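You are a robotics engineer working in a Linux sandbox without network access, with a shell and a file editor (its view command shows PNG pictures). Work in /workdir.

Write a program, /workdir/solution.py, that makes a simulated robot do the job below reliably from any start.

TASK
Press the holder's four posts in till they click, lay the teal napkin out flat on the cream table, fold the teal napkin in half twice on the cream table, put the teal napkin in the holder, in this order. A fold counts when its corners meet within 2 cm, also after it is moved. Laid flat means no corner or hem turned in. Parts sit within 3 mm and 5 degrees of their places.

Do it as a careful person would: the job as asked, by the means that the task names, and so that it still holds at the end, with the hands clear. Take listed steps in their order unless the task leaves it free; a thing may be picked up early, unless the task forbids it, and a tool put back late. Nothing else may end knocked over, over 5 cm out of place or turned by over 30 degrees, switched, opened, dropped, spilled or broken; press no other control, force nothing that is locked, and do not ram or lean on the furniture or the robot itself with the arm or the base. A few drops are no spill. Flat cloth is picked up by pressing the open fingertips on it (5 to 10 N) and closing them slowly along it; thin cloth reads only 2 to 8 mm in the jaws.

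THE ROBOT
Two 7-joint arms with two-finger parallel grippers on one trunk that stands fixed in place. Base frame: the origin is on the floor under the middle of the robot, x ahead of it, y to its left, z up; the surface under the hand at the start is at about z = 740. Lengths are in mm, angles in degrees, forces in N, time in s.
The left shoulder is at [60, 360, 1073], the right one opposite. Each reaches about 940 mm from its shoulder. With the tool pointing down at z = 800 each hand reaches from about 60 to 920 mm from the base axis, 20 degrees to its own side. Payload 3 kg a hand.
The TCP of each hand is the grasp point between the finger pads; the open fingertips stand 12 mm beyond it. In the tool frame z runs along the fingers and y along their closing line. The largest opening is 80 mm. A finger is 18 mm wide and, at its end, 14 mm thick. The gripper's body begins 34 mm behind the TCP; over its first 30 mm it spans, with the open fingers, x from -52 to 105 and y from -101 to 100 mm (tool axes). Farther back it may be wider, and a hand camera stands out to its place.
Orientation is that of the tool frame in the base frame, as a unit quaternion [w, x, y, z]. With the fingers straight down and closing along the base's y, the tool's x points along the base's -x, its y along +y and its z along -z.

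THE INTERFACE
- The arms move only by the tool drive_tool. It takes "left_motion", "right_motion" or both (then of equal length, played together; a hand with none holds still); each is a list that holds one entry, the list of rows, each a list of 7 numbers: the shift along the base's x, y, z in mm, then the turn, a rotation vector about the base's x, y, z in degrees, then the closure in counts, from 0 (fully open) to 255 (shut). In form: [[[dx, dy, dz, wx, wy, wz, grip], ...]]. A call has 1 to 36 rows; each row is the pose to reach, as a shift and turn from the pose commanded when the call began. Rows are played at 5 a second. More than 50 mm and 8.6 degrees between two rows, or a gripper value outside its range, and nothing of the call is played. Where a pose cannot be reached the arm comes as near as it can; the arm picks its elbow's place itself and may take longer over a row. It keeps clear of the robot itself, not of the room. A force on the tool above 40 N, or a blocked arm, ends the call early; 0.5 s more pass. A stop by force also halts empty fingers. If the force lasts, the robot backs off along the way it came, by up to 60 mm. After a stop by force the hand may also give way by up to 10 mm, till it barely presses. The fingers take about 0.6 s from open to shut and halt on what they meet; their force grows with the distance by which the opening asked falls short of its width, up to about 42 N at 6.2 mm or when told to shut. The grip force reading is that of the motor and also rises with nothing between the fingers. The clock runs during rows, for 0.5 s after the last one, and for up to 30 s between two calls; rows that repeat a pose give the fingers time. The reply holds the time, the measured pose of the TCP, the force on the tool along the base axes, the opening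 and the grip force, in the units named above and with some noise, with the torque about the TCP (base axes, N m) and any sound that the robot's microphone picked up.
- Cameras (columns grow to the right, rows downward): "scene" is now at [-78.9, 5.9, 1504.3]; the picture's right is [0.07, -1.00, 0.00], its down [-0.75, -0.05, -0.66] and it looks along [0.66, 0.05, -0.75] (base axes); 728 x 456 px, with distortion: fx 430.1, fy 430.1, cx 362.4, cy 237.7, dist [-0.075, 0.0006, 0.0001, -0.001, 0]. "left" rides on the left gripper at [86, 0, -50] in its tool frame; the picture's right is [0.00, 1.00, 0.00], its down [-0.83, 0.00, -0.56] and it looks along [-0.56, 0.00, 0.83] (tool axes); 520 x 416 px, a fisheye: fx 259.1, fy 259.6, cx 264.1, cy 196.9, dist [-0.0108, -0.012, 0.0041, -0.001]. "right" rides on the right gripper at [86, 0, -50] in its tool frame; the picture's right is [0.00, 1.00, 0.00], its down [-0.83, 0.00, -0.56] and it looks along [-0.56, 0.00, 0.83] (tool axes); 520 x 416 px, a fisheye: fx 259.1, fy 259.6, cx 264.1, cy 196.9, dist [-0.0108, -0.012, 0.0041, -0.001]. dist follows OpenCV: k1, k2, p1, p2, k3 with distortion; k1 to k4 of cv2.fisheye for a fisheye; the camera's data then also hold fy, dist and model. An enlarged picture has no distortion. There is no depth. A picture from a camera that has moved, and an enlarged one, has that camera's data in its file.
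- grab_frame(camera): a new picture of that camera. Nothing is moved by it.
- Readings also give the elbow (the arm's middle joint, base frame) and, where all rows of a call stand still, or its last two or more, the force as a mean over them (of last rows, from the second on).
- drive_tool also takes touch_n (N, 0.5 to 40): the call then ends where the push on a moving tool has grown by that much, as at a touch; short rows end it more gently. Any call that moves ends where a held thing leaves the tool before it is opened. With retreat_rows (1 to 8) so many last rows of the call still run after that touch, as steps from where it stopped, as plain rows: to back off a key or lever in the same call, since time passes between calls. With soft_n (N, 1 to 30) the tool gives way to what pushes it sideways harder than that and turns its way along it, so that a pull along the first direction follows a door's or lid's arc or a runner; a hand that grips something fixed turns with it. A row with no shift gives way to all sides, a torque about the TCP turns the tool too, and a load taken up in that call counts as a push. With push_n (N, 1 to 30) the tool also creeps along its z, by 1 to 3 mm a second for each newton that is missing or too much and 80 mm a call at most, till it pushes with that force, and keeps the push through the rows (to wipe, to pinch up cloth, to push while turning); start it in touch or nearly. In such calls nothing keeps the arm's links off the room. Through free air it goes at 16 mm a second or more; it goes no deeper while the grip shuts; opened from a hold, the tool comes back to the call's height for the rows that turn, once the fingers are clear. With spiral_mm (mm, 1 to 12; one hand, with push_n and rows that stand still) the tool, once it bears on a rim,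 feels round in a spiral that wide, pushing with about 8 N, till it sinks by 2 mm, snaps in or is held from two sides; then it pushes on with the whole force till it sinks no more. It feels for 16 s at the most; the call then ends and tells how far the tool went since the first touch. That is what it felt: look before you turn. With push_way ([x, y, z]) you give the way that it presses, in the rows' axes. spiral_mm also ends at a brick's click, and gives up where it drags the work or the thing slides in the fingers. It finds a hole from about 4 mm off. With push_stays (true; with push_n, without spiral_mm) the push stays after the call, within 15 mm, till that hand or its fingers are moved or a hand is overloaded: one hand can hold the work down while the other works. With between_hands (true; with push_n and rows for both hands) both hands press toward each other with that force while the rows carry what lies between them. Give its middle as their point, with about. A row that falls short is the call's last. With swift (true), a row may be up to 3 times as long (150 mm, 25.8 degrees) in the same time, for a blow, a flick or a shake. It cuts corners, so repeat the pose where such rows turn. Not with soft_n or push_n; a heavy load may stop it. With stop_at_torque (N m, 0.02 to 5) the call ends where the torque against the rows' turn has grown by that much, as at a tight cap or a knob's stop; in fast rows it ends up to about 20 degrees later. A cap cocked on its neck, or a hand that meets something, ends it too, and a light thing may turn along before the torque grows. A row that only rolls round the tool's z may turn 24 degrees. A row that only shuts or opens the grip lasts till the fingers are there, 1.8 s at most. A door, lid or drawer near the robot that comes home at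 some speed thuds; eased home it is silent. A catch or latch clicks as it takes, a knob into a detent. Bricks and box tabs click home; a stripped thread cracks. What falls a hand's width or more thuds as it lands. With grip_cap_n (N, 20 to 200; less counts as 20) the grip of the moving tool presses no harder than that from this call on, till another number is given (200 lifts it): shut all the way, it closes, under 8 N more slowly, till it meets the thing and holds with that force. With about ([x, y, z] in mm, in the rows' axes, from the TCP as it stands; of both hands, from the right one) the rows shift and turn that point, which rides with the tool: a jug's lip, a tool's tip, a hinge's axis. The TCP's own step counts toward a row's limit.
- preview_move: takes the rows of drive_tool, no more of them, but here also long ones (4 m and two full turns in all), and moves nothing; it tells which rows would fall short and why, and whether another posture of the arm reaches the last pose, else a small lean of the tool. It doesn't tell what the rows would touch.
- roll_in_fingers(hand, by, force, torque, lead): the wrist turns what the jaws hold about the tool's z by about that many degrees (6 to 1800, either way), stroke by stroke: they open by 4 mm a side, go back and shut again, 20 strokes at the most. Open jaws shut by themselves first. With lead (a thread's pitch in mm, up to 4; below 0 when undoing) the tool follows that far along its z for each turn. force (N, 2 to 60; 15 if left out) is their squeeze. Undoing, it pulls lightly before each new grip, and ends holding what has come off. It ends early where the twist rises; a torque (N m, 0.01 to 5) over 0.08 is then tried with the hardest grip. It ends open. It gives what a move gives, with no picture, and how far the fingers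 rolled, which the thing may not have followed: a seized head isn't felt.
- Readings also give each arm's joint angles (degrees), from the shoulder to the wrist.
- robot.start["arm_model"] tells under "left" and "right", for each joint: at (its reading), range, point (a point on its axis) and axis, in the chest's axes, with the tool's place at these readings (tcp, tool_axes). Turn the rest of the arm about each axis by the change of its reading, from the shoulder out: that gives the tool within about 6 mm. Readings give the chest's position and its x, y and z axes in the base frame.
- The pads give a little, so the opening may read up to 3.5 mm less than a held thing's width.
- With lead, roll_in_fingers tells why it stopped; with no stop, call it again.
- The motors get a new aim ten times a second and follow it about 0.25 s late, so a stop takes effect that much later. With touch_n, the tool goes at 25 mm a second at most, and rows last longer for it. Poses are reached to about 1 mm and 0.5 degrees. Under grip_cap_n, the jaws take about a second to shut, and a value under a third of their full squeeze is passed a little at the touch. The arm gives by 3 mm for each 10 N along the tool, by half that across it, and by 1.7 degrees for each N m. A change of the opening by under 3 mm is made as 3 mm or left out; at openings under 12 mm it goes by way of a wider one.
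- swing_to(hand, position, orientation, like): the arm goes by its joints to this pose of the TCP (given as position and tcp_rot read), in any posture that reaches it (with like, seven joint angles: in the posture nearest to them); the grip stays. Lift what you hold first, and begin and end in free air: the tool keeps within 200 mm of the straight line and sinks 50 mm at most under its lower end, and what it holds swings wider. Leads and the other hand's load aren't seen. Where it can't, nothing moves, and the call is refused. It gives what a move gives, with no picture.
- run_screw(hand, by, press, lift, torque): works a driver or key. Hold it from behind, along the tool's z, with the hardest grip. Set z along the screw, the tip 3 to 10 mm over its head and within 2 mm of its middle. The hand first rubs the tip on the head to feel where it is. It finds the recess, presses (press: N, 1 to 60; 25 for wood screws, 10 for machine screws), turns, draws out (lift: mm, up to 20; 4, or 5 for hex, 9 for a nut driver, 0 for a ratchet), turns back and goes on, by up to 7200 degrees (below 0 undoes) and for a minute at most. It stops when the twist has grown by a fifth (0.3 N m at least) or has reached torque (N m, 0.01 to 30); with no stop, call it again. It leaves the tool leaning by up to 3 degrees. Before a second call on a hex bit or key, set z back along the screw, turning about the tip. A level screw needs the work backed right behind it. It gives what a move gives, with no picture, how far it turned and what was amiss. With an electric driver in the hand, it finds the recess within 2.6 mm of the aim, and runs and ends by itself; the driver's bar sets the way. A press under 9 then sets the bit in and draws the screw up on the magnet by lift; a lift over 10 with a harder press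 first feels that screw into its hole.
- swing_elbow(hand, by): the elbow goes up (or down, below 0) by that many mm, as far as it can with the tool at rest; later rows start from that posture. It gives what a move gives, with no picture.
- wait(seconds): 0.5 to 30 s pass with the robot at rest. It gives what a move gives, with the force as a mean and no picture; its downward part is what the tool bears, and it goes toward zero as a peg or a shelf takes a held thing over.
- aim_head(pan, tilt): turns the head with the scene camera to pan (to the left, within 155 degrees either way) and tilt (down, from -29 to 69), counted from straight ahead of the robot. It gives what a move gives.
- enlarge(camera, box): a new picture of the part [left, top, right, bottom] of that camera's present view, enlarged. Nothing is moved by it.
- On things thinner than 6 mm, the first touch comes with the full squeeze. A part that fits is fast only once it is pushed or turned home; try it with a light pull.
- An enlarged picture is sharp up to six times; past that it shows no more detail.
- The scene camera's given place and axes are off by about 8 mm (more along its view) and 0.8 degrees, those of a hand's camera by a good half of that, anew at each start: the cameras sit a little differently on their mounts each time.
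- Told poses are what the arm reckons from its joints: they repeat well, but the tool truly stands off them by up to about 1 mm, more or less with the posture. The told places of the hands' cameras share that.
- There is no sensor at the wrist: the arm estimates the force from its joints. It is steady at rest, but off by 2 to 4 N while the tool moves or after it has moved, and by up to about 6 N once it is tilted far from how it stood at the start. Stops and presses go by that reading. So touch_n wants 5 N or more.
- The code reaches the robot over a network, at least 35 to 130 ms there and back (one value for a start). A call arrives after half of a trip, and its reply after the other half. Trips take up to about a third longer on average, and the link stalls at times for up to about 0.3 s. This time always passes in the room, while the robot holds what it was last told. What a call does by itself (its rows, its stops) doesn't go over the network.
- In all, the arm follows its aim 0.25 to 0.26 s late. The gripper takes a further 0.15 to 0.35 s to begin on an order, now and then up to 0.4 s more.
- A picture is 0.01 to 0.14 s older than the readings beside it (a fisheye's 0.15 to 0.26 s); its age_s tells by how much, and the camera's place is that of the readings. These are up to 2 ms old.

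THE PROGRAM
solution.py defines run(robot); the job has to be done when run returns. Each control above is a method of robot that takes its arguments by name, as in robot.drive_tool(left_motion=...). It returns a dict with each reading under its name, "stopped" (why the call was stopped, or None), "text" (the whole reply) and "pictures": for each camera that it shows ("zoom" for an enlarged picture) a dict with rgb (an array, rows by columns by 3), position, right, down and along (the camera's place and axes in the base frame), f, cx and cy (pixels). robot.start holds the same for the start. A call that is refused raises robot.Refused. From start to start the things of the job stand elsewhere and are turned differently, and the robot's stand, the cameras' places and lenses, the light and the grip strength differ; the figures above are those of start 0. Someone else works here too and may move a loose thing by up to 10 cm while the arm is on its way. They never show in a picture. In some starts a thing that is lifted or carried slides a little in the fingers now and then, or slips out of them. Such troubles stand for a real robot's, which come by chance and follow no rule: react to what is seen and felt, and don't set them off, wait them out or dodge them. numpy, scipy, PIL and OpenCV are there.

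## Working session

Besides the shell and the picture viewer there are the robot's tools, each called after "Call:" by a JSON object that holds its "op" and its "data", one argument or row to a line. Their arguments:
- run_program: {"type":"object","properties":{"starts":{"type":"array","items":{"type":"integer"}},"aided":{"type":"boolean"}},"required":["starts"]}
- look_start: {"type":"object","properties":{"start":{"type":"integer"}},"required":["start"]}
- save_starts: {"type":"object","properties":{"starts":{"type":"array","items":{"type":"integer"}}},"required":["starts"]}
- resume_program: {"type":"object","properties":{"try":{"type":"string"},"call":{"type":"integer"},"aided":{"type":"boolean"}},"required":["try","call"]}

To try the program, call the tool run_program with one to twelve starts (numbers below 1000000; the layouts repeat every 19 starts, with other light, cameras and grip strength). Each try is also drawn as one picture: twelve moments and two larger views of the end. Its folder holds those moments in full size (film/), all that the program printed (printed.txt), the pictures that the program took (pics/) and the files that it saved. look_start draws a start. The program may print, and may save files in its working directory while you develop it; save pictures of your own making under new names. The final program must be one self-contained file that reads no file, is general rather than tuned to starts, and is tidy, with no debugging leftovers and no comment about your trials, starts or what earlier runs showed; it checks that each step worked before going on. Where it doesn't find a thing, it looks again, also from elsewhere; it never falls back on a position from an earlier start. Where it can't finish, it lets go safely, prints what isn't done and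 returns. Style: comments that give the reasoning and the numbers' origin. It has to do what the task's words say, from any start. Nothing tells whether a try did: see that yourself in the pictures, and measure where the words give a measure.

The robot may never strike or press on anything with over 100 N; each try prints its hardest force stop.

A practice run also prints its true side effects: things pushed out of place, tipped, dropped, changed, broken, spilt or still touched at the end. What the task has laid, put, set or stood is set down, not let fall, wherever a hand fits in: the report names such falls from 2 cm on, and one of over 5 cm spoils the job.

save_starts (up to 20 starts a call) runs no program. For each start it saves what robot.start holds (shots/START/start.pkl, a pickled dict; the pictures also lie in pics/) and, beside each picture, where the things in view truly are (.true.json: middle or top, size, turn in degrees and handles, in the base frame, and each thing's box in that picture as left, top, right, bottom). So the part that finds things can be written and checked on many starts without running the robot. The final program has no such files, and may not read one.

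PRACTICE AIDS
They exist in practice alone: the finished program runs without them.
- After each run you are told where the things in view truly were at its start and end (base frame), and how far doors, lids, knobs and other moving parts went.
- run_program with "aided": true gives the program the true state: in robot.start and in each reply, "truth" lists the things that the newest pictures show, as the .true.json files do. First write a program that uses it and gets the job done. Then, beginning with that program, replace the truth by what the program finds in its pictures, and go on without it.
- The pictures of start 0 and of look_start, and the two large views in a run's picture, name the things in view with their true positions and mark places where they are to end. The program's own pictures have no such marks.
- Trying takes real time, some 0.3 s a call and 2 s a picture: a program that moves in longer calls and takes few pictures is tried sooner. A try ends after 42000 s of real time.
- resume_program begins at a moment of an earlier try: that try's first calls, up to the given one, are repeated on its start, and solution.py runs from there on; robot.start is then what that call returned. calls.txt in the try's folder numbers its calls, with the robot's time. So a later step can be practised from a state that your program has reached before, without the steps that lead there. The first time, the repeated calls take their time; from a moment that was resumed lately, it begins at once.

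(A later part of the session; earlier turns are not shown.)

View /workdir/v/a.png

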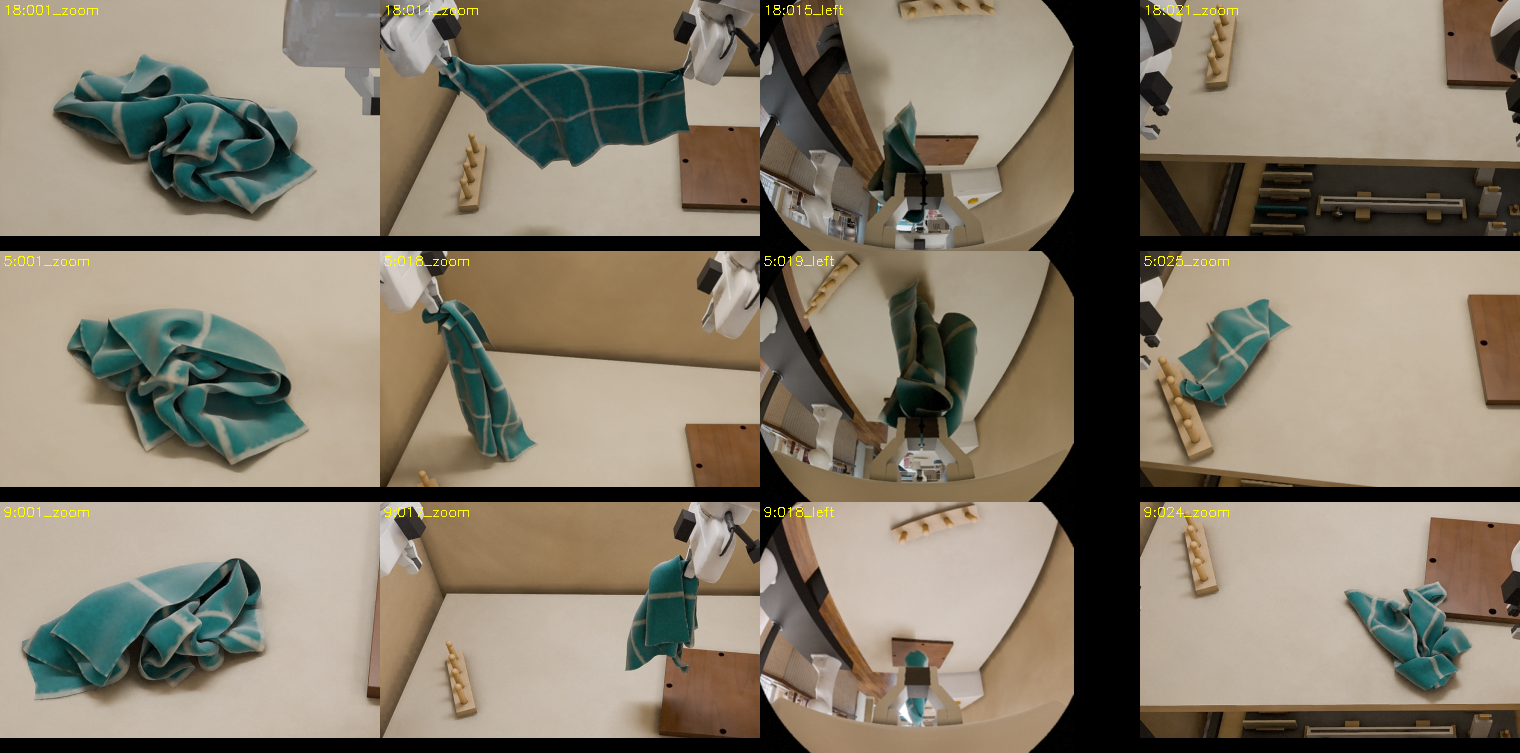

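```bash
cd /workdir; cat > src/a_core.py <<'E'
import math

import cv2
import numpy as np
from scipy import ndimage, optimize
from scipy.spatial.transform import Rotation
import time, pickle, json  # DEV
np.set_printoptions(precision=1, suppress=True, linewidth=200)  # DEV

# Lengths are in mm, angles in degrees, forces in N; places are in the base frame.

# ---- The robot, from its description ----
HANDS = ("left", "right")
OTHER = {"left": "right", "right": "left"}
SIDE = {"left": 1.0, "right": -1.0}
SHOULDER = {"left": np.array([60.0, 360.0, 1073.0]), "right": np.array([60.0, -360.0, 1073.0])}
DOWN = np.diag([-1.0, 1.0, -1.0])   # fingers down, hand camera toward the robot
UP = np.array([0.0, 0.0, 1.0])
FULL_OPEN = 80.0
TIP = 12.0                          # the fingertips stand this far beyond the TCP
WRIST_BACK, WRIST_OFF = 207.0, 88.0  # the wrist's middle from the TCP (arm model)
ARM_MAX, ARM_MIN = 690.0, 245.0     # shoulder to wrist: 719 stretched, 225 folded, less a margin
ROLL_RANGE = {"left": (-195.0, 105.0), "right": (-105.0, 195.0)}  # last joint, less 14 degrees
MAX_ROWS = 36

TABLE_Z = 740.0


class Trouble(Exception):
    """A step has failed in a way that trying again does not mend."""


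# ---- Geometry ----

def unit(v):
    v = np.asarray(v, float)
    return v / max(np.linalg.norm(v), 1e-9)


def heading(deg):
    """The level unit vector at that angle from the base's x."""
    return np.array([math.cos(math.radians(deg)), math.sin(math.radians(deg))])


def angle_of(v):
    return math.degrees(math.atan2(v[1], v[0]))


def wrap(deg, period=360.0):
    return (deg + period / 2) % period - period / 2


def left_of(v):
    return np.array([-v[1], v[0]])


def at(xy, z):
    return np.array([xy[0], xy[1], z], float)


def dist(a, b):
    return float(np.linalg.norm(np.asarray(a, float) - np.asarray(b, float)))


def placed(points, pose):
    """Points of a thing's own plane in the base frame; its pose is (x, y, angle)."""
    u = heading(pose[2])
    return np.asarray(pose[:2]) + np.asarray(points, float) @ np.array([u, left_of(u)])


def rectangle(length, width):
    return np.array([[-1, -1], [1, -1], [1, 1], [-1, 1]]) * [length / 2, width / 2]


class Pose:
    """A tool pose: the TCP, a yaw about the vertical and a lean.

    At yaw 0 the hand camera looks along +x and the jaws close along y. The
    lean is a level vector: the fingers point that way by its length in degrees.
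    Blending these numbers never winds the wrist the long way round.
    """

    def __init__(self, p, yaw=0.0, lean=(0.0, 0.0)):
        self.p, self.yaw, self.lean = np.array(p, float), float(yaw), np.array(lean, float)

    @property
    def rot(self):
        swing = Rotation.from_rotvec([self.lean[1], -self.lean[0], 0.0], degrees=True)
        return (swing * Rotation.from_euler("z", self.yaw, degrees=True)).as_matrix() @ DOWN

    def moved(self, shift):
        return Pose(self.p + shift, self.yaw, self.lean)

    def at_height(self, z):
        return Pose(at(self.p, z), self.yaw, self.lean)

    def blend(self, other, t):
        return Pose(self.p + t * (other.p - self.p), self.yaw + t * (other.yaw - self.yaw),
                    self.lean + t * (other.lean - self.lean))
    def __repr__(self): return f"<{self.p} yaw {self.yaw:.0f} lean {self.lean}>"  # DEV


def bearing(hand, p):
    """The direction from that hand's shoulder to a place."""
    return angle_of(np.asarray(p)[:2] - SHOULDER[hand][:2])


def wrist_of(hand, pose):
    z = pose.rot[:, 2]
    flange = pose.p - WRIST_BACK * z
    # The wrist's middle lies beside the tool's axis, toward the forearm, which comes from above.
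    back = SHOULDER[hand] + 150.0 * UP - flange
    return flange + WRIST_OFF * unit(back - (back @ z) * z)


def stretch(hand, pose):
    return dist(wrist_of(hand, pose), SHOULDER[hand])


def reaches(hand, pose):
    low, high = ROLL_RANGE[hand]
    return ARM_MIN <= stretch(hand, pose) <= ARM_MAX and low <= pose.yaw - bearing(hand, pose.p) <= high


# ---- Cameras ----

class View:
    """A picture with its camera's place, corrected by a mount error (turn, shift in its axes)."""

    def __init__(self, picture, error=np.zeros(6)):
        self.picture, self.rgb = picture, picture["rgb"]
        told = np.array([picture["right"], picture["down"], picture["along"]], float).T
        told = Rotation.from_matrix(told).as_matrix()
        self.axes = told @ Rotation.from_rotvec(error[:3], degrees=True).as_matrix()
        self.eye = np.asarray(picture["position"], float) + told @ error[3:]
        self.focal = np.array([picture["f"], picture.get("fy", picture["f"])])
        self.middle = np.array([picture["cx"], picture["cy"]])
        self.size = np.array(self.rgb.shape[1::-1])

    def project(self, points):
        """The pixels of points (any shape ending in 3)."""
        c = (np.asarray(points, float) - self.eye) @ self.axes
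        k, model = self.picture.get("dist"), self.picture.get("model")
        if model == "fisheye":
            r = np.maximum(np.hypot(c[..., 0], c[..., 1]), 1e-9)
            t = np.arctan2(r, c[..., 2])
            bent = t * (1 + k[0] * t ** 2 + k[1] * t ** 4 + k[2] * t ** 6 + k[3] * t ** 8)
            xy = c[..., :2] * (np.where(t < 1.5, bent, 9.0) / r)[..., None]
        else:
            xy = c[..., :2] / np.maximum(c[..., 2:], 1.0)
            if model == "radial":
                x, y = np.clip(xy[..., 0], -1.5, 1.5), np.clip(xy[..., 1], -1.5, 1.5)
                r2 = x * x + y * y
                gain = 1 + k[0] * r2 + k[1] * r2 ** 2 + k[4] * r2 ** 3
                xy = np.stack([x * gain + 2 * k[2] * x * y + k[3] * (r2 + 2 * x * x),
                               y * gain + k[2] * (r2 + 2 * y * y) + 2 * k[3] * x * y], -1)
        return xy * self.focal + self.middle

    def rays(self, pixels):
        """Unit directions in the base frame through pixels (n by 2)."""
        xy = (np.asarray(pixels, float).reshape(-1, 1, 2) - self.middle) / self.focal
        k, model = self.picture.get("dist"), self.picture.get("model")
        if model == "fisheye":
            xy = cv2.fisheye.undistortPoints(xy, np.eye(3), np.asarray(k, float))
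        elif model == "radial":
            xy = cv2.undistortPoints(xy, np.eye(3), np.asarray(k, float))
        d = np.c_[xy.reshape(-1, 2), np.ones(len(xy))] @ self.axes.T
        return d / np.linalg.norm(d, axis=1, keepdims=True)

    def on_level(self, pixels, z):
        """Where the rays through pixels meet the level plane at height z (n by 2)."""
        d = self.rays(pixels)
        return (self.eye + d * ((z - self.eye[2]) / np.minimum(d[:, 2], -1e-3))[:, None])[:, :2]

    def sample(self, points, image=None):
        """The picture's values at points (rows by columns by 3); 0 outside the picture."""
        uv = self.project(points).astype(np.float32)
        return cv2.remap(self.rgb if image is None else image, uv[..., 0], uv[..., 1], cv2.INTER_LINEAR)


class Chart:
    """A level map seen from above, with x up and y to the left, `step` mm to a cell."""

    def __init__(self, centre, half, step):
        self.step = step
        self.origin = np.asarray(centre[:2], float) + half
        self.shape = tuple(np.round(np.ones(2) * 2 * half / step).astype(int) + 1)

    def places(self, cells):
        return self.origin - np.asarray(cells, float)[..., ::-1] * self.step

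    def cells(self, places):
        """(column, row) of places."""
        return ((self.origin - np.asarray(places, float)[..., :2]) / self.step)[..., ::-1]

    def grid(self, z):
        rows, cols = np.indices(self.shape)
        return np.dstack([self.places(np.dstack([cols, rows])), np.full(self.shape, float(z))])

    def mask(self, polygon):
        out = np.zeros(self.shape, np.uint8)
        cv2.fillPoly(out, [np.round(self.cells(polygon) * 16).astype(np.int32)], 1, shift=4)
        return out > 0


# ---- The robot's calls ----

class Rig:
    """Keeps the latest readings and turns poses into rows."""

    def __init__(self, robot):
        self.robot = robot
        self.now = dict(robot.start)
        self.opening = {h: self.width(h) if self.width(h) > 16 else 0.0 for h in HANDS}
        self.mount = {c: np.zeros(6) for c in ("scene",) + HANDS}
        self.scene_picture = None

    def note(self, reply):
        self.now.update(reply)
        return reply

    def width(self, hand):
        return self.now[hand + "_width"]

    def force(self, hand):
        return np.array(self.now[hand + "_wrist_force"], float)

    def rot(self, hand):
        w, x, y, z = self.now[hand + "_tcp_rot"]
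        return Rotation.from_quat([x, y, z, w]).as_matrix()

    def pose(self, hand):
        rot, p = self.rot(hand), self.now[hand + "_position"]
        z = rot[:, 2]
        lean = unit(z[:2]) * math.degrees(math.acos(np.clip(-z[2], -1, 1)))
        yaw = angle_of((Pose(p, 0.0, lean).rot @ DOWN).T @ -rot[:, 0])
        middle = bearing(hand, p) + np.mean(ROLL_RANGE[hand])
        return Pose(p, middle + wrap(yaw - middle), lean)

    def play(self, rows, **options):
        """Plays {hand: [(pose or None for 'stay', opening), ...]}; a stop ends it."""
        count = len(next(iter(rows.values())))
        base = {h: (self.pose(h).p, self.rot(h)) for h in rows}
        for first in range(0, count, MAX_ROWS):
            motions = {}
            for hand, steps in rows.items():
                p0, rot0 = base[hand]
                out = []
                for pose, opening in steps[first:first + MAX_ROWS]:
                    p, rot = (p0, rot0) if pose is None else (pose.p, pose.rot)
                    turn = Rotation.from_matrix(rot @ rot0.T).as_rotvec(degrees=True)
                    out.append([*map(float, p - p0), *map(float, turn),
                                int(round(255 * (1 - opening / FULL_OPEN)))])
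                base[hand], self.opening[hand] = (p, rot), opening
                motions[hand + "_motion"] = [out]
            reply = self.note(self.robot.drive_tool(**motions, **options))
            if reply["stopped"]:
                print("      stop:", reply["stopped"][:110], {h: self.pose(h) for h in rows})  # DEV
                break
        return reply

    def follow(self, ways, speed=200.0, opening=None, rest=0, **options):
        """Takes the hands through {hand: [poses]} together, starting and ending gently."""
        ways = {h: [self.pose(h)] + list(w) for h, w in ways.items()}
        legs = len(next(iter(ways.values()))) - 1
        # Each leg's length in rows: five rows a second, at most 45 mm and 7.5 degrees a row.
        spans = [max(max(dist(w[i].p, w[i + 1].p) / min(speed / 5, 45.0),
                         math.hypot(w[i + 1].yaw - w[i].yaw, dist(w[i].lean, w[i + 1].lean)) / 7.0, 1e-3)
                     for w in ways.values()) for i in range(legs)]
        marks = np.r_[0.0, np.cumsum(spans)]
        count = math.ceil(marks[-1]) + (1 if marks[-1] > 1.5 else 0)
        steps = np.ones(count)
        steps[[0, -1]] = 0.5
        times = np.interp(np.cumsum(steps) / steps.sum() * marks[-1], marks, np.arange(legs + 1))
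        rows = {}
        for hand, way in ways.items():
            gap = self.opening[hand] if opening is None else opening
            poses = [way[min(int(t), legs - 1)].blend(way[min(int(t), legs - 1) + 1], t - min(int(t), legs - 1))
                     for t in times]
            rows[hand] = [(pose, gap) for pose in poses + poses[-1:] * rest]
        return self.play(rows, **options)

    def go(self, goals, **options):
        return self.follow({h: [pose] for h, pose in goals.items()}, **options)

    def set_jaws(self, hands, opening, rows=1, rest=2, **options):
        """Takes the jaws to that opening in so many rows, with the hands at rest."""
        return self.play({h: [(None, w) for w in np.linspace(self.opening[h], opening, rows + 1)[1:]]
                          + [(None, opening)] * rest for h in hands}, **options)

    def wait(self, seconds):
        return self.note(self.robot.wait(seconds=seconds))

    def look(self, camera):
        picture = self.note(self.robot.grab_frame(camera=camera))["pictures"][camera]
        return View(picture, self.mount[camera])
E
cat > src/build.py <<'E'
import sys,glob,re
# usage: build.py main_file [final]
parts=sorted(glob.glob('/workdir/src/[a-y]_*.py'))+[f'/workdir/src/{sys.argv[1]}']
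final=len(sys.argv)>2
out=[]
for p in parts:
    t=open(p).read()
    if final:
        t=re.sub(r'(?ms)^[ ]*# DEV<\n.*?^[ ]*# DEV>\n','',t)
        t=''.join(l for l in t.splitlines(True) if '# DEV' not in l)
    out.append(t.strip('\n')+'\n')
src='\n\n'.join(out)
src=re.sub(r'\n{4,}','\n\n\n',src)
compile(src,'solution.py','exec')
open('/workdir/solution.py','w').write(src)
print(len(src.splitlines()),'lines')
E
cat > src/x1.py <<'E'
def truth(rig,name):
    t=rig.now['truth']; t=t['things'] if isinstance(t,dict) else t
    return [x for x in t if x['name']==name]
def run(robot):
    rig=Rig(robot)
    rig.go({'left':Pose([430,380,1250]),'right':Pose([430,-330,1250])})
    rig.note(robot.aim_head(pan=8,tilt=44))
    rig.look('scene')
    H=truth(rig,'napkin holder')[0]; B=truth(rig,'drilled block')[0]
    hc=np.array(H['centre'][:2])
    for h in ('right','left'):
        b=bearing(h,hc); u=heading(b); r=dist(hc,SHOULDER[h][:2])
        for dy,z,back in ((0,1000,120),(-70*SIDE[h],960,0),(-140*SIDE[h],1000,0),(50*SIDE[h],940,0)):
            yaw=b+dy
            p=hc-heading(yaw)*(z-758)*0.0
            p=SHOULDER[h][:2]+unit(p-SHOULDER[h][:2])*min(r,680)
            # lean so that the holder's middle is 12 degrees above the optical axis
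            best=optimize.minimize(lambda l: -unit(at(hc,758)-(at(p,z)+Pose(at(p,z),yaw,l).rot@[86,0,-50]))@(Pose(at(p,z),yaw,l).rot@[-.33,0,.94]),[0,0],method='Nelder-Mead',options=dict(initial_simplex=[[0,0],[10,0],[0,10]])).x
            ps=Pose(at(p,z),yaw,best)
            rig.go({h:ps},rest=1)
            print(h,ps,rig.pose(h),round(stretch(h,ps)),reaches(h,ps))
            rig.look(h)
        rig.go({h:Pose([430,355*SIDE[h],1250])})
    bc=np.array(B['centre'][:2])
    rig.go({'left':Pose(at(bc-[0,30],930),0)},rest=1); rig.look('left')
    rig.go({'left':Pose(at(bc-[0,30],880),0)},rest=1,opening=30); rig.look('left')
E
python3 src/build.py x1.py
```

```text
324 lines
```

Call:
{"op": "run_program", "data": {
  "starts": [0,2,7,17,18,24],
  "aided": true
}}

```text
start 0: the program crashed; ended at 4 s after 3 calls; force stops 0; side effects: none; picture: runs/006_start0/film.png
truly, at the start (base frame, mm): napkin holder middle [604.0, -82.0, 749.0], turned -96.0 degrees; beech post middle [518.0, 465.0, 778.0], turned -97.0 degrees; beech post middle [568.0, 459.0, 778.0], turned -97.0 degrees; beech post middle [617.0, 452.0, 778.0], turned -97.0 degrees; beech post middle [667.0, 446.0, 778.0], turned -97.0 degrees; teal napkin middle [692.0, 213.0, 761.0], its own corners [[635.0, 243.0, 756.0], [653.0, 93.0, 747.0], [706.0, 264.0, 787.0], [718.0, 358.0, 741.0]], 20% lying open; cream table top [720.0, 70.0, 740.0], turned -90.0 degrees; holder top [604.0, -82.0, 758.0], turned -96.0 degrees; drilled block middle [592.0, 456.0, 749.0], turned -97.0 degrees
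truly, at the end (base frame, mm): napkin holder middle [604.0, -82.0, 749.0], turned -96.0 degrees; beech post middle [518.0, 465.0, 778.0], turned -97.0 degrees; beech post middle [568.0, 459.0, 778.0], turned -97.0 degrees; beech post middle [617.0, 452.0, 778.0], turned -97.0 degrees; beech post middle [667.0, 446.0, 778.0], turned -97.0 degrees; teal napkin middle [692.0, 213.0, 761.0], its own corners [[635.0, 243.0, 756.0], [653.0, 93.0, 747.0], [706.0, 264.0, 787.0], [718.0, 358.0, 741.0]], 20% lying open; cream table top [720.0, 70.0, 740.0], turned -90.0 degrees; holder top [604.0, -82.0, 758.0], turned -96.0 degrees; drink can ring pull middle [653.0, -573.0, 1024.0], turned to -0.0 degrees (shut 0.0, open 100.0); drink can middle [648.0, -570.0, 968.0], turned -120.0 degrees
truly, parts that move: drink can ring pull turns from 0 (shut) to 100 (open) degrees: -0 at the start, -0 to -0 on the way, -0 at the end
Traceback (most recent call last):
  File "solution.py", line 307, in run
    H=truth(rig,'napkin holder')[0]; B=truth(rig,'drilled block')[0]
                                       ~~~~~~~~~~~~~~~~~~~~~~~~~~^^^
IndexError: list index out of range

start 2: the program crashed; ended at 4 s after 3 calls; force stops 0; side effects: none; picture: runs/006_start2/film.png
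truly, at the start (base frame, mm): napkin holder middle [452.0, -187.0, 749.0], turned 17.0 degrees; beech post middle [478.0, 430.0, 778.0], turned -78.0 degrees; beech post middle [527.0, 440.0, 778.0], turned -78.0 degrees; beech post middle [576.0, 450.0, 778.0], turned -78.0 degrees; beech post middle [625.0, 460.0, 778.0], turned -78.0 degrees; teal napkin middle [498.0, 251.0, 762.0], its own corners [[417.0, 235.0, 749.0], [541.0, 153.0, 741.0], [486.0, 258.0, 794.0], [416.0, 355.0, 741.0]], 19% lying open; cream table top [570.0, 70.0, 740.0], turned -90.0 degrees; holder top [452.0, -187.0, 758.0], turned 17.0 degrees; drilled block middle [552.0, 445.0, 749.0], turned -78.0 degrees
truly, at the end (base frame, mm): napkin holder middle [452.0, -187.0, 749.0], turned 17.0 degrees; beech post middle [478.0, 430.0, 778.0], turned -78.0 degrees; beech post middle [527.0, 440.0, 778.0], turned -78.0 degrees; beech post middle [576.0, 450.0, 778.0], turned -78.0 degrees; beech post middle [625.0, 460.0, 778.0], turned -78.0 degrees; teal napkin middle [498.0, 251.0, 762.0], its own corners [[417.0, 235.0, 749.0], [541.0, 153.0, 741.0], [486.0, 258.0, 794.0], [416.0, 355.0, 741.0]], 19% lying open; cream table top [570.0, 70.0, 740.0], turned -90.0 degrees; holder top [452.0, -187.0, 758.0], turned 17.0 degrees; drink can ring pull middle [503.0, -573.0, 1024.0], turned to -0.0 degrees (shut 0.0, open 100.0); drink can middle [498.0, -570.0, 968.0], turned -120.0 degrees
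truly, parts that move: drink can ring pull turns from 0 (shut) to 100 (open) degrees: -0 at the start, -0 to -0 on the way, -0 at the end
Traceback (most recent call last):
  File "solution.py", line 307, in run
    H=truth(rig,'napkin holder')[0]; B=truth(rig,'drilled block')[0]
                                       ~~~~~~~~~~~~~~~~~~~~~~~~~~^^^
IndexError: list index out of range

start 7: the program crashed; ended at 4 s after 3 calls; force stops 0; side effects: none; picture: runs/006_start7/film.png
truly, at the start (base frame, mm): napkin holder middle [490.0, -12.0, 749.0], turned 87.0 degrees; beech post middle [468.0, 519.0, 778.0], turned -102.0 degrees; beech post middle [517.0, 509.0, 778.0], turned -102.0 degrees; beech post middle [566.0, 498.0, 778.0], turned -102.0 degrees; beech post middle [614.0, 488.0, 778.0], turned -102.0 degrees; teal napkin middle [484.0, 291.0, 764.0], its own corners [[411.0, 277.0, 741.0], [541.0, 198.0, 746.0], [450.0, 296.0, 812.0], [418.0, 423.0, 741.0]], 18% lying open; cream table top [570.0, 120.0, 740.0], turned -90.0 degrees; holder top [490.0, -12.0, 758.0], turned 87.0 degrees; drilled block middle [541.0, 504.0, 749.0], turned -102.0 degrees
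truly, at the end (base frame, mm): napkin holder middle [490.0, -12.0, 749.0], turned 87.0 degrees; beech post middle [468.0, 519.0, 778.0], turned -102.0 degrees; beech post middle [517.0, 509.0, 778.0], turned -102.0 degrees; beech post middle [566.0, 498.0, 778.0], turned -102.0 degrees; beech post middle [614.0, 488.0, 778.0], turned -102.0 degrees; teal napkin middle [484.0, 291.0, 764.0], its own corners [[411.0, 277.0, 741.0], [541.0, 198.0, 746.0], [450.0, 296.0, 812.0], [418.0, 423.0, 741.0]], 18% lying open; cream table top [570.0, 120.0, 740.0], turned -90.0 degrees; holder top [490.0, -12.0, 758.0], turned 87.0 degrees; drink can ring pull middle [503.0, -523.0, 1024.0], turned to -0.0 degrees (shut 0.0, open 100.0); drink can middle [498.0, -520.0, 968.0], turned -120.0 degrees
truly, parts that move: drink can ring pull turns from 0 (shut) to 100 (open) degrees: -0 at the start, -0 to -0 on the way, -0 at the end
Traceback (most recent call last):
  File "solution.py", line 307, in run
    H=truth(rig,'napkin holder')[0]; B=truth(rig,'drilled block')[0]
                                       ~~~~~~~~~~~~~~~~~~~~~~~~~~^^^
IndexError: list index out of range

start 17: the program crashed; ended at 4 s after 3 calls; force stops 0; side effects: none; picture: runs/006_start17/film.png
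truly, at the start (base frame, mm): napkin holder middle [789.0, -148.0, 749.0], turned -139.0 degrees; beech post middle [635.0, 333.0, 778.0], turned -59.0 degrees; beech post middle [678.0, 359.0, 778.0], turned -59.0 degrees; beech post middle [720.0, 385.0, 778.0], turned -59.0 degrees; beech post middle [763.0, 410.0, 778.0], turned -59.0 degrees; teal napkin middle [638.0, 153.0, 761.0], its own corners [[578.0, 132.0, 741.0], [674.0, 39.0, 742.0], [628.0, 227.0, 783.0], [602.0, 302.0, 741.0]], 20% lying open; cream table top [770.0, 20.0, 740.0], turned -90.0 degrees; holder top [789.0, -148.0, 758.0], turned -139.0 degrees; drilled block middle [699.0, 372.0, 749.0], turned -59.0 degrees
truly, at the end (base frame, mm): napkin holder middle [789.0, -148.0, 749.0], turned -139.0 degrees; beech post middle [635.0, 333.0, 778.0], turned -59.0 degrees; beech post middle [678.0, 359.0, 778.0], turned -59.0 degrees; beech post middle [720.0, 385.0, 778.0], turned -59.0 degrees; beech post middle [763.0, 410.0, 778.0], turned -59.0 degrees; teal napkin middle [638.0, 153.0, 761.0], its own corners [[578.0, 132.0, 741.0], [674.0, 39.0, 742.0], [628.0, 227.0, 783.0], [602.0, 302.0, 741.0]], 20% lying open; cream table top [770.0, 20.0, 740.0], turned -90.0 degrees; holder top [789.0, -148.0, 758.0], turned -139.0 degrees
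Traceback (most recent call last):
  File "solution.py", line 307, in run
    H=truth(rig,'napkin holder')[0]; B=truth(rig,'drilled block')[0]
                                       ~~~~~~~~~~~~~~~~~~~~~~~~~~^^^
IndexError: list index out of range

start 18: the program crashed; ended at 4 s after 3 calls; force stops 0; side effects: none; picture: runs/006_start18/film.png
truly, at the start (base frame, mm): napkin holder middle [729.0, -228.0, 749.0], turned 179.0 degrees; beech post middle [601.0, 374.0, 778.0], turned -81.0 degrees; beech post middle [650.0, 382.0, 778.0], turned -81.0 degrees; beech post middle [700.0, 389.0, 778.0], turned -81.0 degrees; beech post middle [749.0, 397.0, 778.0], turned -81.0 degrees; teal napkin middle [659.0, 144.0, 759.0], its own corners [[580.0, 145.0, 752.0], [627.0, 26.0, 741.0], [686.0, 213.0, 778.0], [682.0, 274.0, 741.0]], 21% lying open; cream table top [770.0, 20.0, 740.0], turned -90.0 degrees; holder top [729.0, -228.0, 758.0], turned 179.0 degrees; drilled block middle [675.0, 385.0, 749.0], turned -81.0 degrees
truly, at the end (base frame, mm): napkin holder middle [729.0, -228.0, 749.0], turned 179.0 degrees; beech post middle [601.0, 374.0, 778.0], turned -81.0 degrees; beech post middle [650.0, 382.0, 778.0], turned -81.0 degrees; beech post middle [700.0, 389.0, 778.0], turned -81.0 degrees; beech post middle [749.0, 397.0, 778.0], turned -81.0 degrees; teal napkin middle [659.0, 144.0, 759.0], its own corners [[580.0, 145.0, 752.0], [627.0, 26.0, 741.0], [686.0, 213.0, 778.0], [682.0, 274.0, 741.0]], 21% lying open; cream table top [770.0, 20.0, 740.0], turned -90.0 degrees; holder top [729.0, -228.0, 758.0], turned 179.0 degrees
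Traceback (most recent call last):
  File "solution.py", line 307, in run
    H=truth(rig,'napkin holder')[0]; B=truth(rig,'drilled block')[0]
                                       ~~~~~~~~~~~~~~~~~~~~~~~~~~^^^
IndexError: list index out of range

start 24: the program crashed; ended at 4 s after 3 calls; force stops 0; side effects: none; picture: runs/006_start24/film.png
truly, at the start (base frame, mm): napkin holder middle [602.0, -277.0, 749.0], turned 7.0 degrees; beech post middle [330.0, 329.0, 778.0], turned -54.0 degrees; beech post middle [370.0, 358.0, 778.0], turned -54.0 degrees; beech post middle [411.0, 387.0, 778.0], turned -54.0 degrees; beech post middle [452.0, 417.0, 778.0], turned -54.0 degrees; teal napkin middle [506.0, 133.0, 764.0], its own corners [[424.0, 162.0, 741.0], [468.0, 17.0, 742.0], [467.0, 158.0, 798.0], [529.0, 254.0, 741.0]], 18% lying open; cream table top [620.0, 20.0, 740.0], turned -90.0 degrees; holder top [602.0, -277.0, 758.0], turned 7.0 degrees; drilled block middle [391.0, 373.0, 749.0], turned -54.0 degrees
truly, at the end (base frame, mm): napkin holder middle [602.0, -277.0, 749.0], turned 7.0 degrees; beech post middle [330.0, 329.0, 778.0], turned -54.0 degrees; beech post middle [370.0, 358.0, 778.0], turned -54.0 degrees; beech post middle [411.0, 387.0, 778.0], turned -54.0 degrees; beech post middle [452.0, 417.0, 778.0], turned -54.0 degrees; teal napkin middle [506.0, 133.0, 764.0], its own corners [[424.0, 162.0, 741.0], [468.0, 17.0, 742.0], [467.0, 158.0, 798.0], [529.0, 254.0, 741.0]], 18% lying open; cream table top [620.0, 20.0, 740.0], turned -90.0 degrees; holder top [602.0, -277.0, 758.0], turned 7.0 degrees; drink can ring pull middle [553.0, -623.0, 1024.0], turned to -0.0 degrees (shut 0.0,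 open 100.0); drink can middle [548.0, -620.0, 968.0], turned -120.0 degrees
truly, parts that move: drink can ring pull turns from 0 (shut) to 100 (open) degrees: -0 at the start, -0 to -0 on the way, -0 at the end
Traceback (most recent call last):
  File "solution.py", line 307, in run
    H=truth(rig,'napkin holder')[0]; B=truth(rig,'drilled block')[0]
                                       ~~~~~~~~~~~~~~~~~~~~~~~~~~^^^
IndexError: list index out of range
```

```bash
cd /workdir; A=.63 python3 src/sheet.py 006 3 480
```

```text
6 pictures
```

View /workdir/v/a.png

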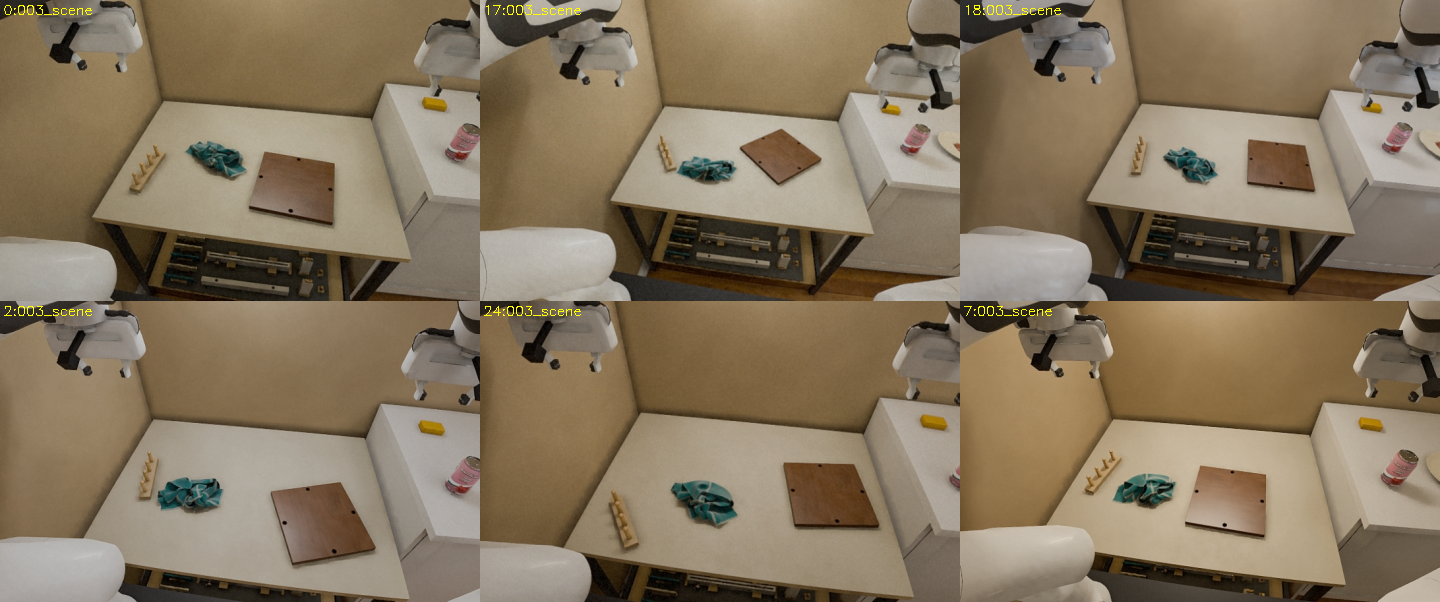

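```bash
cd /workdir; python3 - <<'E'
import re
p='src/a_core.py'; t=open(p).read()
t=t.replace('''np.set_printoptions(precision=1, suppress=True, linewidth=200)  # DEV
''','''np.set_printoptions(precision=1, suppress=True, linewidth=200)  # DEV
def log(*a): open("log.txt", "a").write(" ".join(str(x) for x in a) + "\\n")  # DEV
''')
t=t.replace('print("      stop:"','log("      stop:"')
open(p,'w').write(t)
p='src/x1.py'; t=open(p).read()
t=t.replace("    rig=Rig(robot)\n","    rig=Rig(robot)\n    H=truth(rig,'napkin holder')[0]; B=truth(rig,'drilled block')[0]\n").replace("    rig.look('scene')\n    H=truth(rig,'napkin holder')[0]; B=truth(rig,'drilled block')[0]\n","    rig.look('scene')\n").replace('print(','log(')
open(p,'w').write(t)
E
python3 src/build.py x1.py
```

```text
325 lines
```

Call:
{"op": "run_program", "data": {
  "starts": [0,7,18,24],
  "aided": true
}}

```text
start 0: the program ran to its end; ended at 48 s after 25 calls; force stops 0; side effects: none; picture: runs/007_start0/film.png
truly, at the start (base frame, mm): napkin holder middle [604.0, -82.0, 749.0], turned -96.0 degrees; beech post middle [518.0, 465.0, 778.0], turned -97.0 degrees; beech post middle [568.0, 459.0, 778.0], turned -97.0 degrees; beech post middle [617.0, 452.0, 778.0], turned -97.0 degrees; beech post middle [667.0, 446.0, 778.0], turned -97.0 degrees; teal napkin middle [692.0, 213.0, 761.0], its own corners [[635.0, 243.0, 756.0], [653.0, 93.0, 747.0], [706.0, 264.0, 787.0], [718.0, 358.0, 741.0]], 20% lying open; cream table top [720.0, 70.0, 740.0], turned -90.0 degrees; holder top [604.0, -82.0, 758.0], turned -96.0 degrees; drilled block middle [592.0, 456.0, 749.0], turned -97.0 degrees
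truly, at the end (base frame, mm): napkin holder middle [604.0, -82.0, 749.0], turned -96.0 degrees; beech post middle [518.0, 465.0, 778.0], turned -97.0 degrees; beech post middle [568.0, 459.0, 778.0], turned -97.0 degrees; beech post middle [617.0, 452.0, 778.0], turned -97.0 degrees; beech post middle [667.0, 446.0, 778.0], turned -97.0 degrees; teal napkin middle [692.0, 213.0, 761.0], its own corners [[635.0, 243.0, 756.0], [653.0, 93.0, 747.0], [706.0, 264.0, 787.0], [718.0, 358.0, 741.0]], 20% lying open; cream table top [720.0, 70.0, 740.0], turned -90.0 degrees; holder top [604.0, -82.0, 758.0], turned -96.0 degrees; drilled block middle [592.0, 456.0, 749.0], turned -97.0 degrees; drink can ring pull middle [653.0, -573.0, 1024.0], turned to -0.0 degrees (shut 0.0, open 100.0); drink can middle [648.0, -570.0, 968.0], turned -120.0 degrees
truly, parts that move: drink can ring pull turns from 0 (shut) to 100 (open) degrees: -0 at the start, -0 to -0 on the way, -0 at the end

start 7: the program ran to its end; ended at 48 s after 25 calls; force stops 0; side effects: none; picture: runs/007_start7/film.png
truly, at the start (base frame, mm): napkin holder middle [490.0, -12.0, 749.0], turned 87.0 degrees; beech post middle [468.0, 519.0, 778.0], turned -102.0 degrees; beech post middle [517.0, 509.0, 778.0], turned -102.0 degrees; beech post middle [566.0, 498.0, 778.0], turned -102.0 degrees; beech post middle [614.0, 488.0, 778.0], turned -102.0 degrees; teal napkin middle [484.0, 291.0, 764.0], its own corners [[411.0, 277.0, 741.0], [541.0, 198.0, 746.0], [450.0, 296.0, 812.0], [418.0, 423.0, 741.0]], 18% lying open; cream table top [570.0, 120.0, 740.0], turned -90.0 degrees; holder top [490.0, -12.0, 758.0], turned 87.0 degrees; drilled block middle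 [541.0, 504.0, 749.0], turned -102.0 degrees
truly, at the end (base frame, mm): napkin holder middle [490.0, -12.0, 749.0], turned 87.0 degrees; beech post middle [468.0, 519.0, 778.0], turned -102.0 degrees; beech post middle [517.0, 509.0, 778.0], turned -102.0 degrees; beech post middle [566.0, 498.0, 778.0], turned -102.0 degrees; beech post middle [614.0, 488.0, 778.0], turned -102.0 degrees; teal napkin middle [484.0, 291.0, 764.0], its own corners [[411.0, 277.0, 741.0], [541.0, 198.0, 746.0], [450.0, 296.0, 812.0], [418.0, 423.0, 741.0]], 18% lying open; cream table top [570.0, 120.0, 740.0], turned -90.0 degrees; holder top [490.0, -12.0, 758.0], turned 87.0 degrees; drilled block middle [541.0, 504.0, 749.0], turned -102.0 degrees; drink can ring pull middle [503.0, -523.0, 1024.0], turned to -0.0 degrees (shut 0.0, open 100.0); drink can middle [498.0, -520.0, 968.0], turned -120.0 degrees
truly, parts that move: drink can ring pull turns from 0 (shut) to 100 (open) degrees: -0 at the start, -0 to -0 on the way, -0 at the end

start 18: the program ran to its end; ended at 44 s after 25 calls; force stops 1, the hardest at 40 N; side effects: none; picture: runs/007_start18/film.png
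truly, at the start (base frame, mm): napkin holder middle [729.0, -228.0, 749.0], turned 179.0 degrees; beech post middle [601.0, 374.0, 778.0], turned -81.0 degrees; beech post middle [650.0, 382.0, 778.0], turned -81.0 degrees; beech post middle [700.0, 389.0, 778.0], turned -81.0 degrees; beech post middle [749.0, 397.0, 778.0], turned -81.0 degrees; teal napkin middle [659.0, 144.0, 759.0], its own corners [[580.0, 145.0, 752.0], [627.0, 26.0, 741.0], [686.0, 213.0, 778.0], [682.0, 274.0, 741.0]], 21% lying open; cream table top [770.0, 20.0, 740.0], turned -90.0 degrees; holder top [729.0, -228.0, 758.0], turned 179.0 degrees; drilled block middle [675.0, 385.0, 749.0], turned -81.0 degrees
truly, at the end (base frame, mm): napkin holder middle [729.0, -228.0, 749.0], turned 179.0 degrees; beech post middle [601.0, 374.0, 778.0], turned -81.0 degrees; beech post middle [650.0, 382.0, 778.0], turned -81.0 degrees; beech post middle [749.0, 397.0, 778.0], turned -81.0 degrees; teal napkin middle [659.0, 144.0, 759.0], its own corners [[580.0, 145.0, 752.0], [627.0, 26.0, 741.0], [686.0, 213.0, 778.0], [682.0, 274.0, 741.0]], 21% lying open; cream table top [770.0, 20.0, 740.0], turned -90.0 degrees; holder top [729.0, -228.0, 758.0], turned 179.0 degrees; drink can ring pull middle [703.0, -623.0, 1024.0], turned to -0.0 degrees (shut 0.0, open 100.0)
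truly, parts that move: drink can ring pull turns from 0 (shut) to 100 (open) degrees: -0 at the start, -0 to -0 on the way, -0 at the end

start 24: the program ran to its end; ended at 47 s after 25 calls; force stops 0; side effects: none; picture: runs/007_start24/film.png
truly, at the start (base frame, mm): napkin holder middle [602.0, -277.0, 749.0], turned 7.0 degrees; beech post middle [330.0, 329.0, 778.0], turned -54.0 degrees; beech post middle [370.0, 358.0, 778.0], turned -54.0 degrees; beech post middle [411.0, 387.0, 778.0], turned -54.0 degrees; beech post middle [452.0, 417.0, 778.0], turned -54.0 degrees; teal napkin middle [506.0, 133.0, 764.0], its own corners [[424.0, 162.0, 741.0], [468.0, 17.0, 742.0], [467.0, 158.0, 798.0], [529.0, 254.0, 741.0]], 18% lying open; cream table top [620.0, 20.0, 740.0], turned -90.0 degrees; holder top [602.0, -277.0, 758.0], turned 7.0 degrees; drilled block middle [391.0, 373.0, 749.0], turned -54.0 degrees
truly, at the end (base frame, mm): napkin holder middle [602.0, -277.0, 749.0], turned 7.0 degrees; beech post middle [330.0, 329.0, 778.0], turned -54.0 degrees; beech post middle [370.0, 358.0, 778.0], turned -54.0 degrees; beech post middle [411.0, 387.0, 778.0], turned -54.0 degrees; beech post middle [452.0, 417.0, 778.0], turned -54.0 degrees; teal napkin middle [506.0, 133.0, 764.0], its own corners [[424.0, 162.0, 741.0], [468.0, 17.0, 742.0], [467.0, 158.0, 798.0], [529.0, 254.0, 741.0]], 18% lying open; cream table top [620.0, 20.0, 740.0], turned -90.0 degrees; holder top [602.0, -277.0, 758.0], turned 7.0 degrees; drilled block middle [391.0, 373.0, 749.0], turned -54.0 degrees; drink can ring pull middle [553.0, -623.0, 1024.0], turned to -0.0 degrees (shut 0.0, open 100.0); drink can middle [548.0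, -620.0, 968.0], turned -120.0 degrees
truly, parts that move: drink can ring pull turns from 0 (shut) to 100 (open) degrees: -0 at the start, -0 to -0 on the way, -0 at the end
```

```bash
cd /workdir; ls runs/007_start0; cat runs/007_start18/log.txt; python3 src/sheet.py '007_start[17]*' 5 300 left right
```

```text
calls.txt
film
film.png
log.txt
pics
printed.txt
solution.py
right <[ 727.1 -228.4 1000. ] yaw 11 lean [-3.4 -0.7]> <[ 726.5 -228.2  999.3] yaw 11 lean [-3.7 -0.6]> 620 True
right <[ 727.1 -228.4  960. ] yaw 81 lean [ 0.4 -0.6]> <[ 727.6 -228.9  960.5] yaw 81 lean [ 0.5 -0.4]> 598 True
right <[ 727.1 -228.4 1000. ] yaw 151 lean [ 3.8 -1.8]> <[ 726.8 -228.  1000.4] yaw 151 lean [ 3.7 -1.8]> 594 True
right <[ 727.1 -228.4  940. ] yaw -39 lean [ 1.7 -0.8]> <[ 727.4 -227.8  940. ] yaw -39 lean [ 1.5 -0.9]> 591 True
left <[ 570.8  -88.9 1000. ] yaw -41 lean [ 25. -22.]> <[ 571.   -88.8 1000.1] yaw -41 lean [ 24.9 -22.2]> 495 True
left <[570.8 -88.9 960. ] yaw -111 lean [ 37.7 -23.9]> <[570.6 -89.1 960.7] yaw -111 lean [ 37.8 -23.8]> 474 True
left <[ 570.8  -88.9 1000. ] yaw -181 lean [ 38.8 -27. ]> <[570.8 -88.5 999.2] yaw -181 lean [ 38.9 -27. ]> 469 True
left <[570.8 -88.9 940. ] yaw 9 lean [ 30.7 -33.9]> <[570.6 -88.3 940.6] yaw 9 lean [ 30.9 -33.6]> 474 True
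      stop: stopped in row 4 (left hand): the force on the tool passed its limit at 40 N (the readings are from after the  {'left': <[552.8 -40.3 977.3] yaw 7 lean [ 27.1 -30.2]>}
      stop: stopped in row 2 (left hand): the arm was blocked (forearm on something outside); the commanded pose is now th {'left': <[552.1 -40.3 977.1] yaw 7 lean [ 26.7 -30.2]>}
      stop: stopped in row 2 (left hand): the arm was blocked; the commanded pose is now the measured one {'left': <[550.4 -39.9 976.5] yaw 7 lean [ 26.4 -29.9]>}
20 pictures
```

View /workdir/v/a.png

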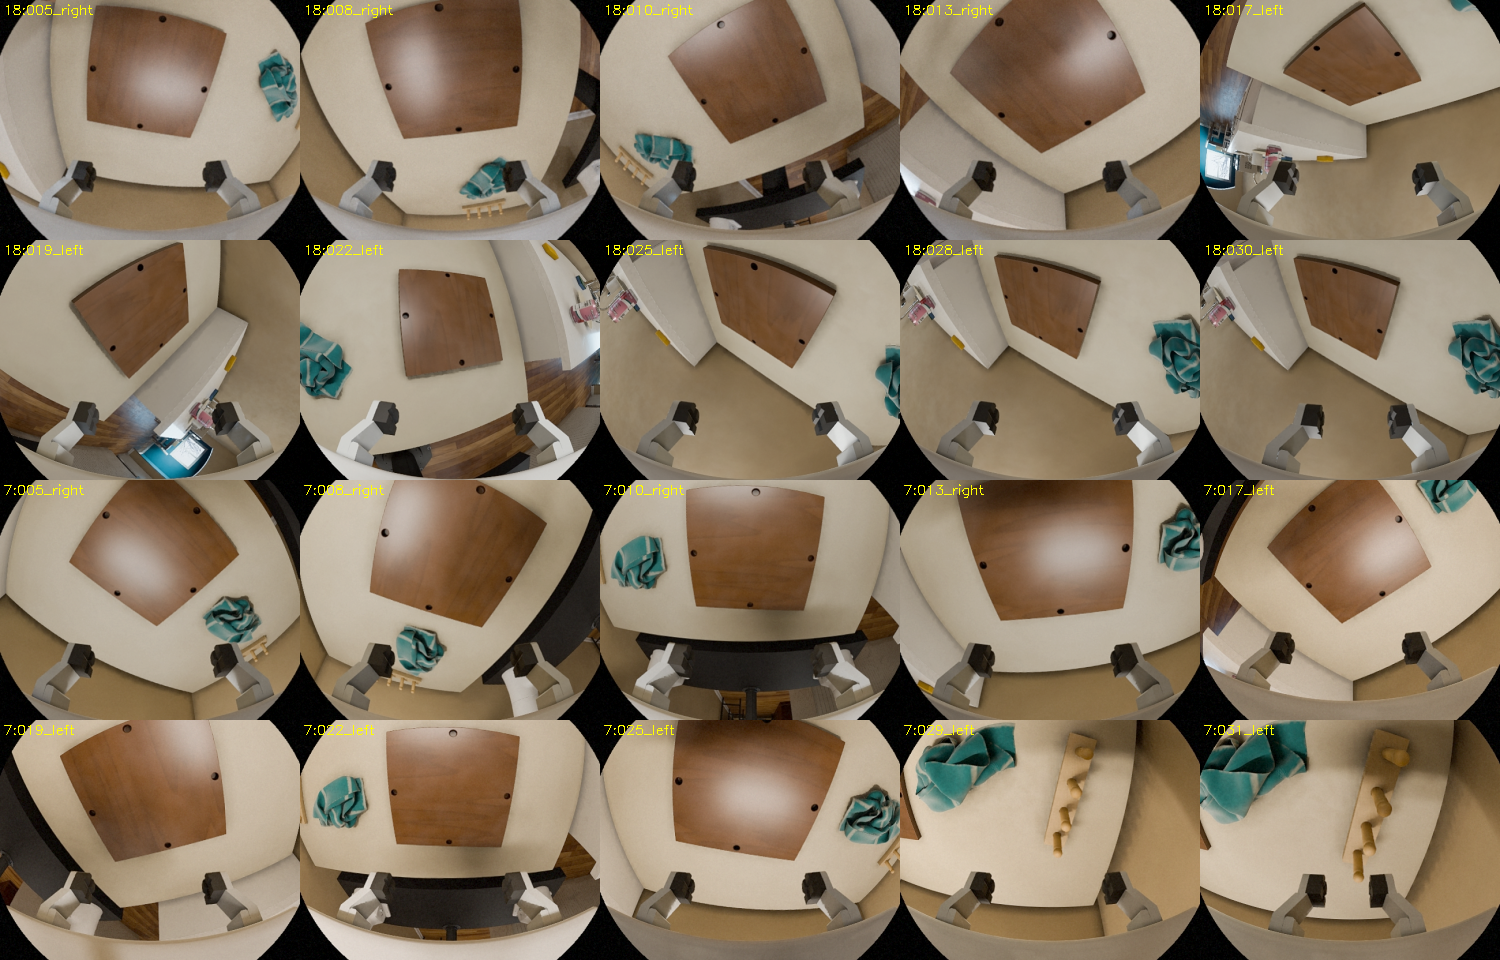

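```bash
cd /workdir; ls runs/007_start18/film; python3 - <<'E'
import cv2,glob,numpy as np
fs=sorted(glob.glob('/workdir/runs/007_start18/film/*'))[6:12]
ims=[cv2.resize(cv2.imread(f),(480,300)) for f in fs]
cv2.imwrite('/workdir/v/a.png',np.vstack([np.hstack(ims[:3]),np.hstack(ims[3:6])]))
E
```

```text
00_0s.png
01_4s.png
02_4s.png
03_10s.png
04_20s.png
05_20s.png
06_28s.png
07_28s.png
08_34s.png
09_41s.png
10_41s.png
11_44s.png
```

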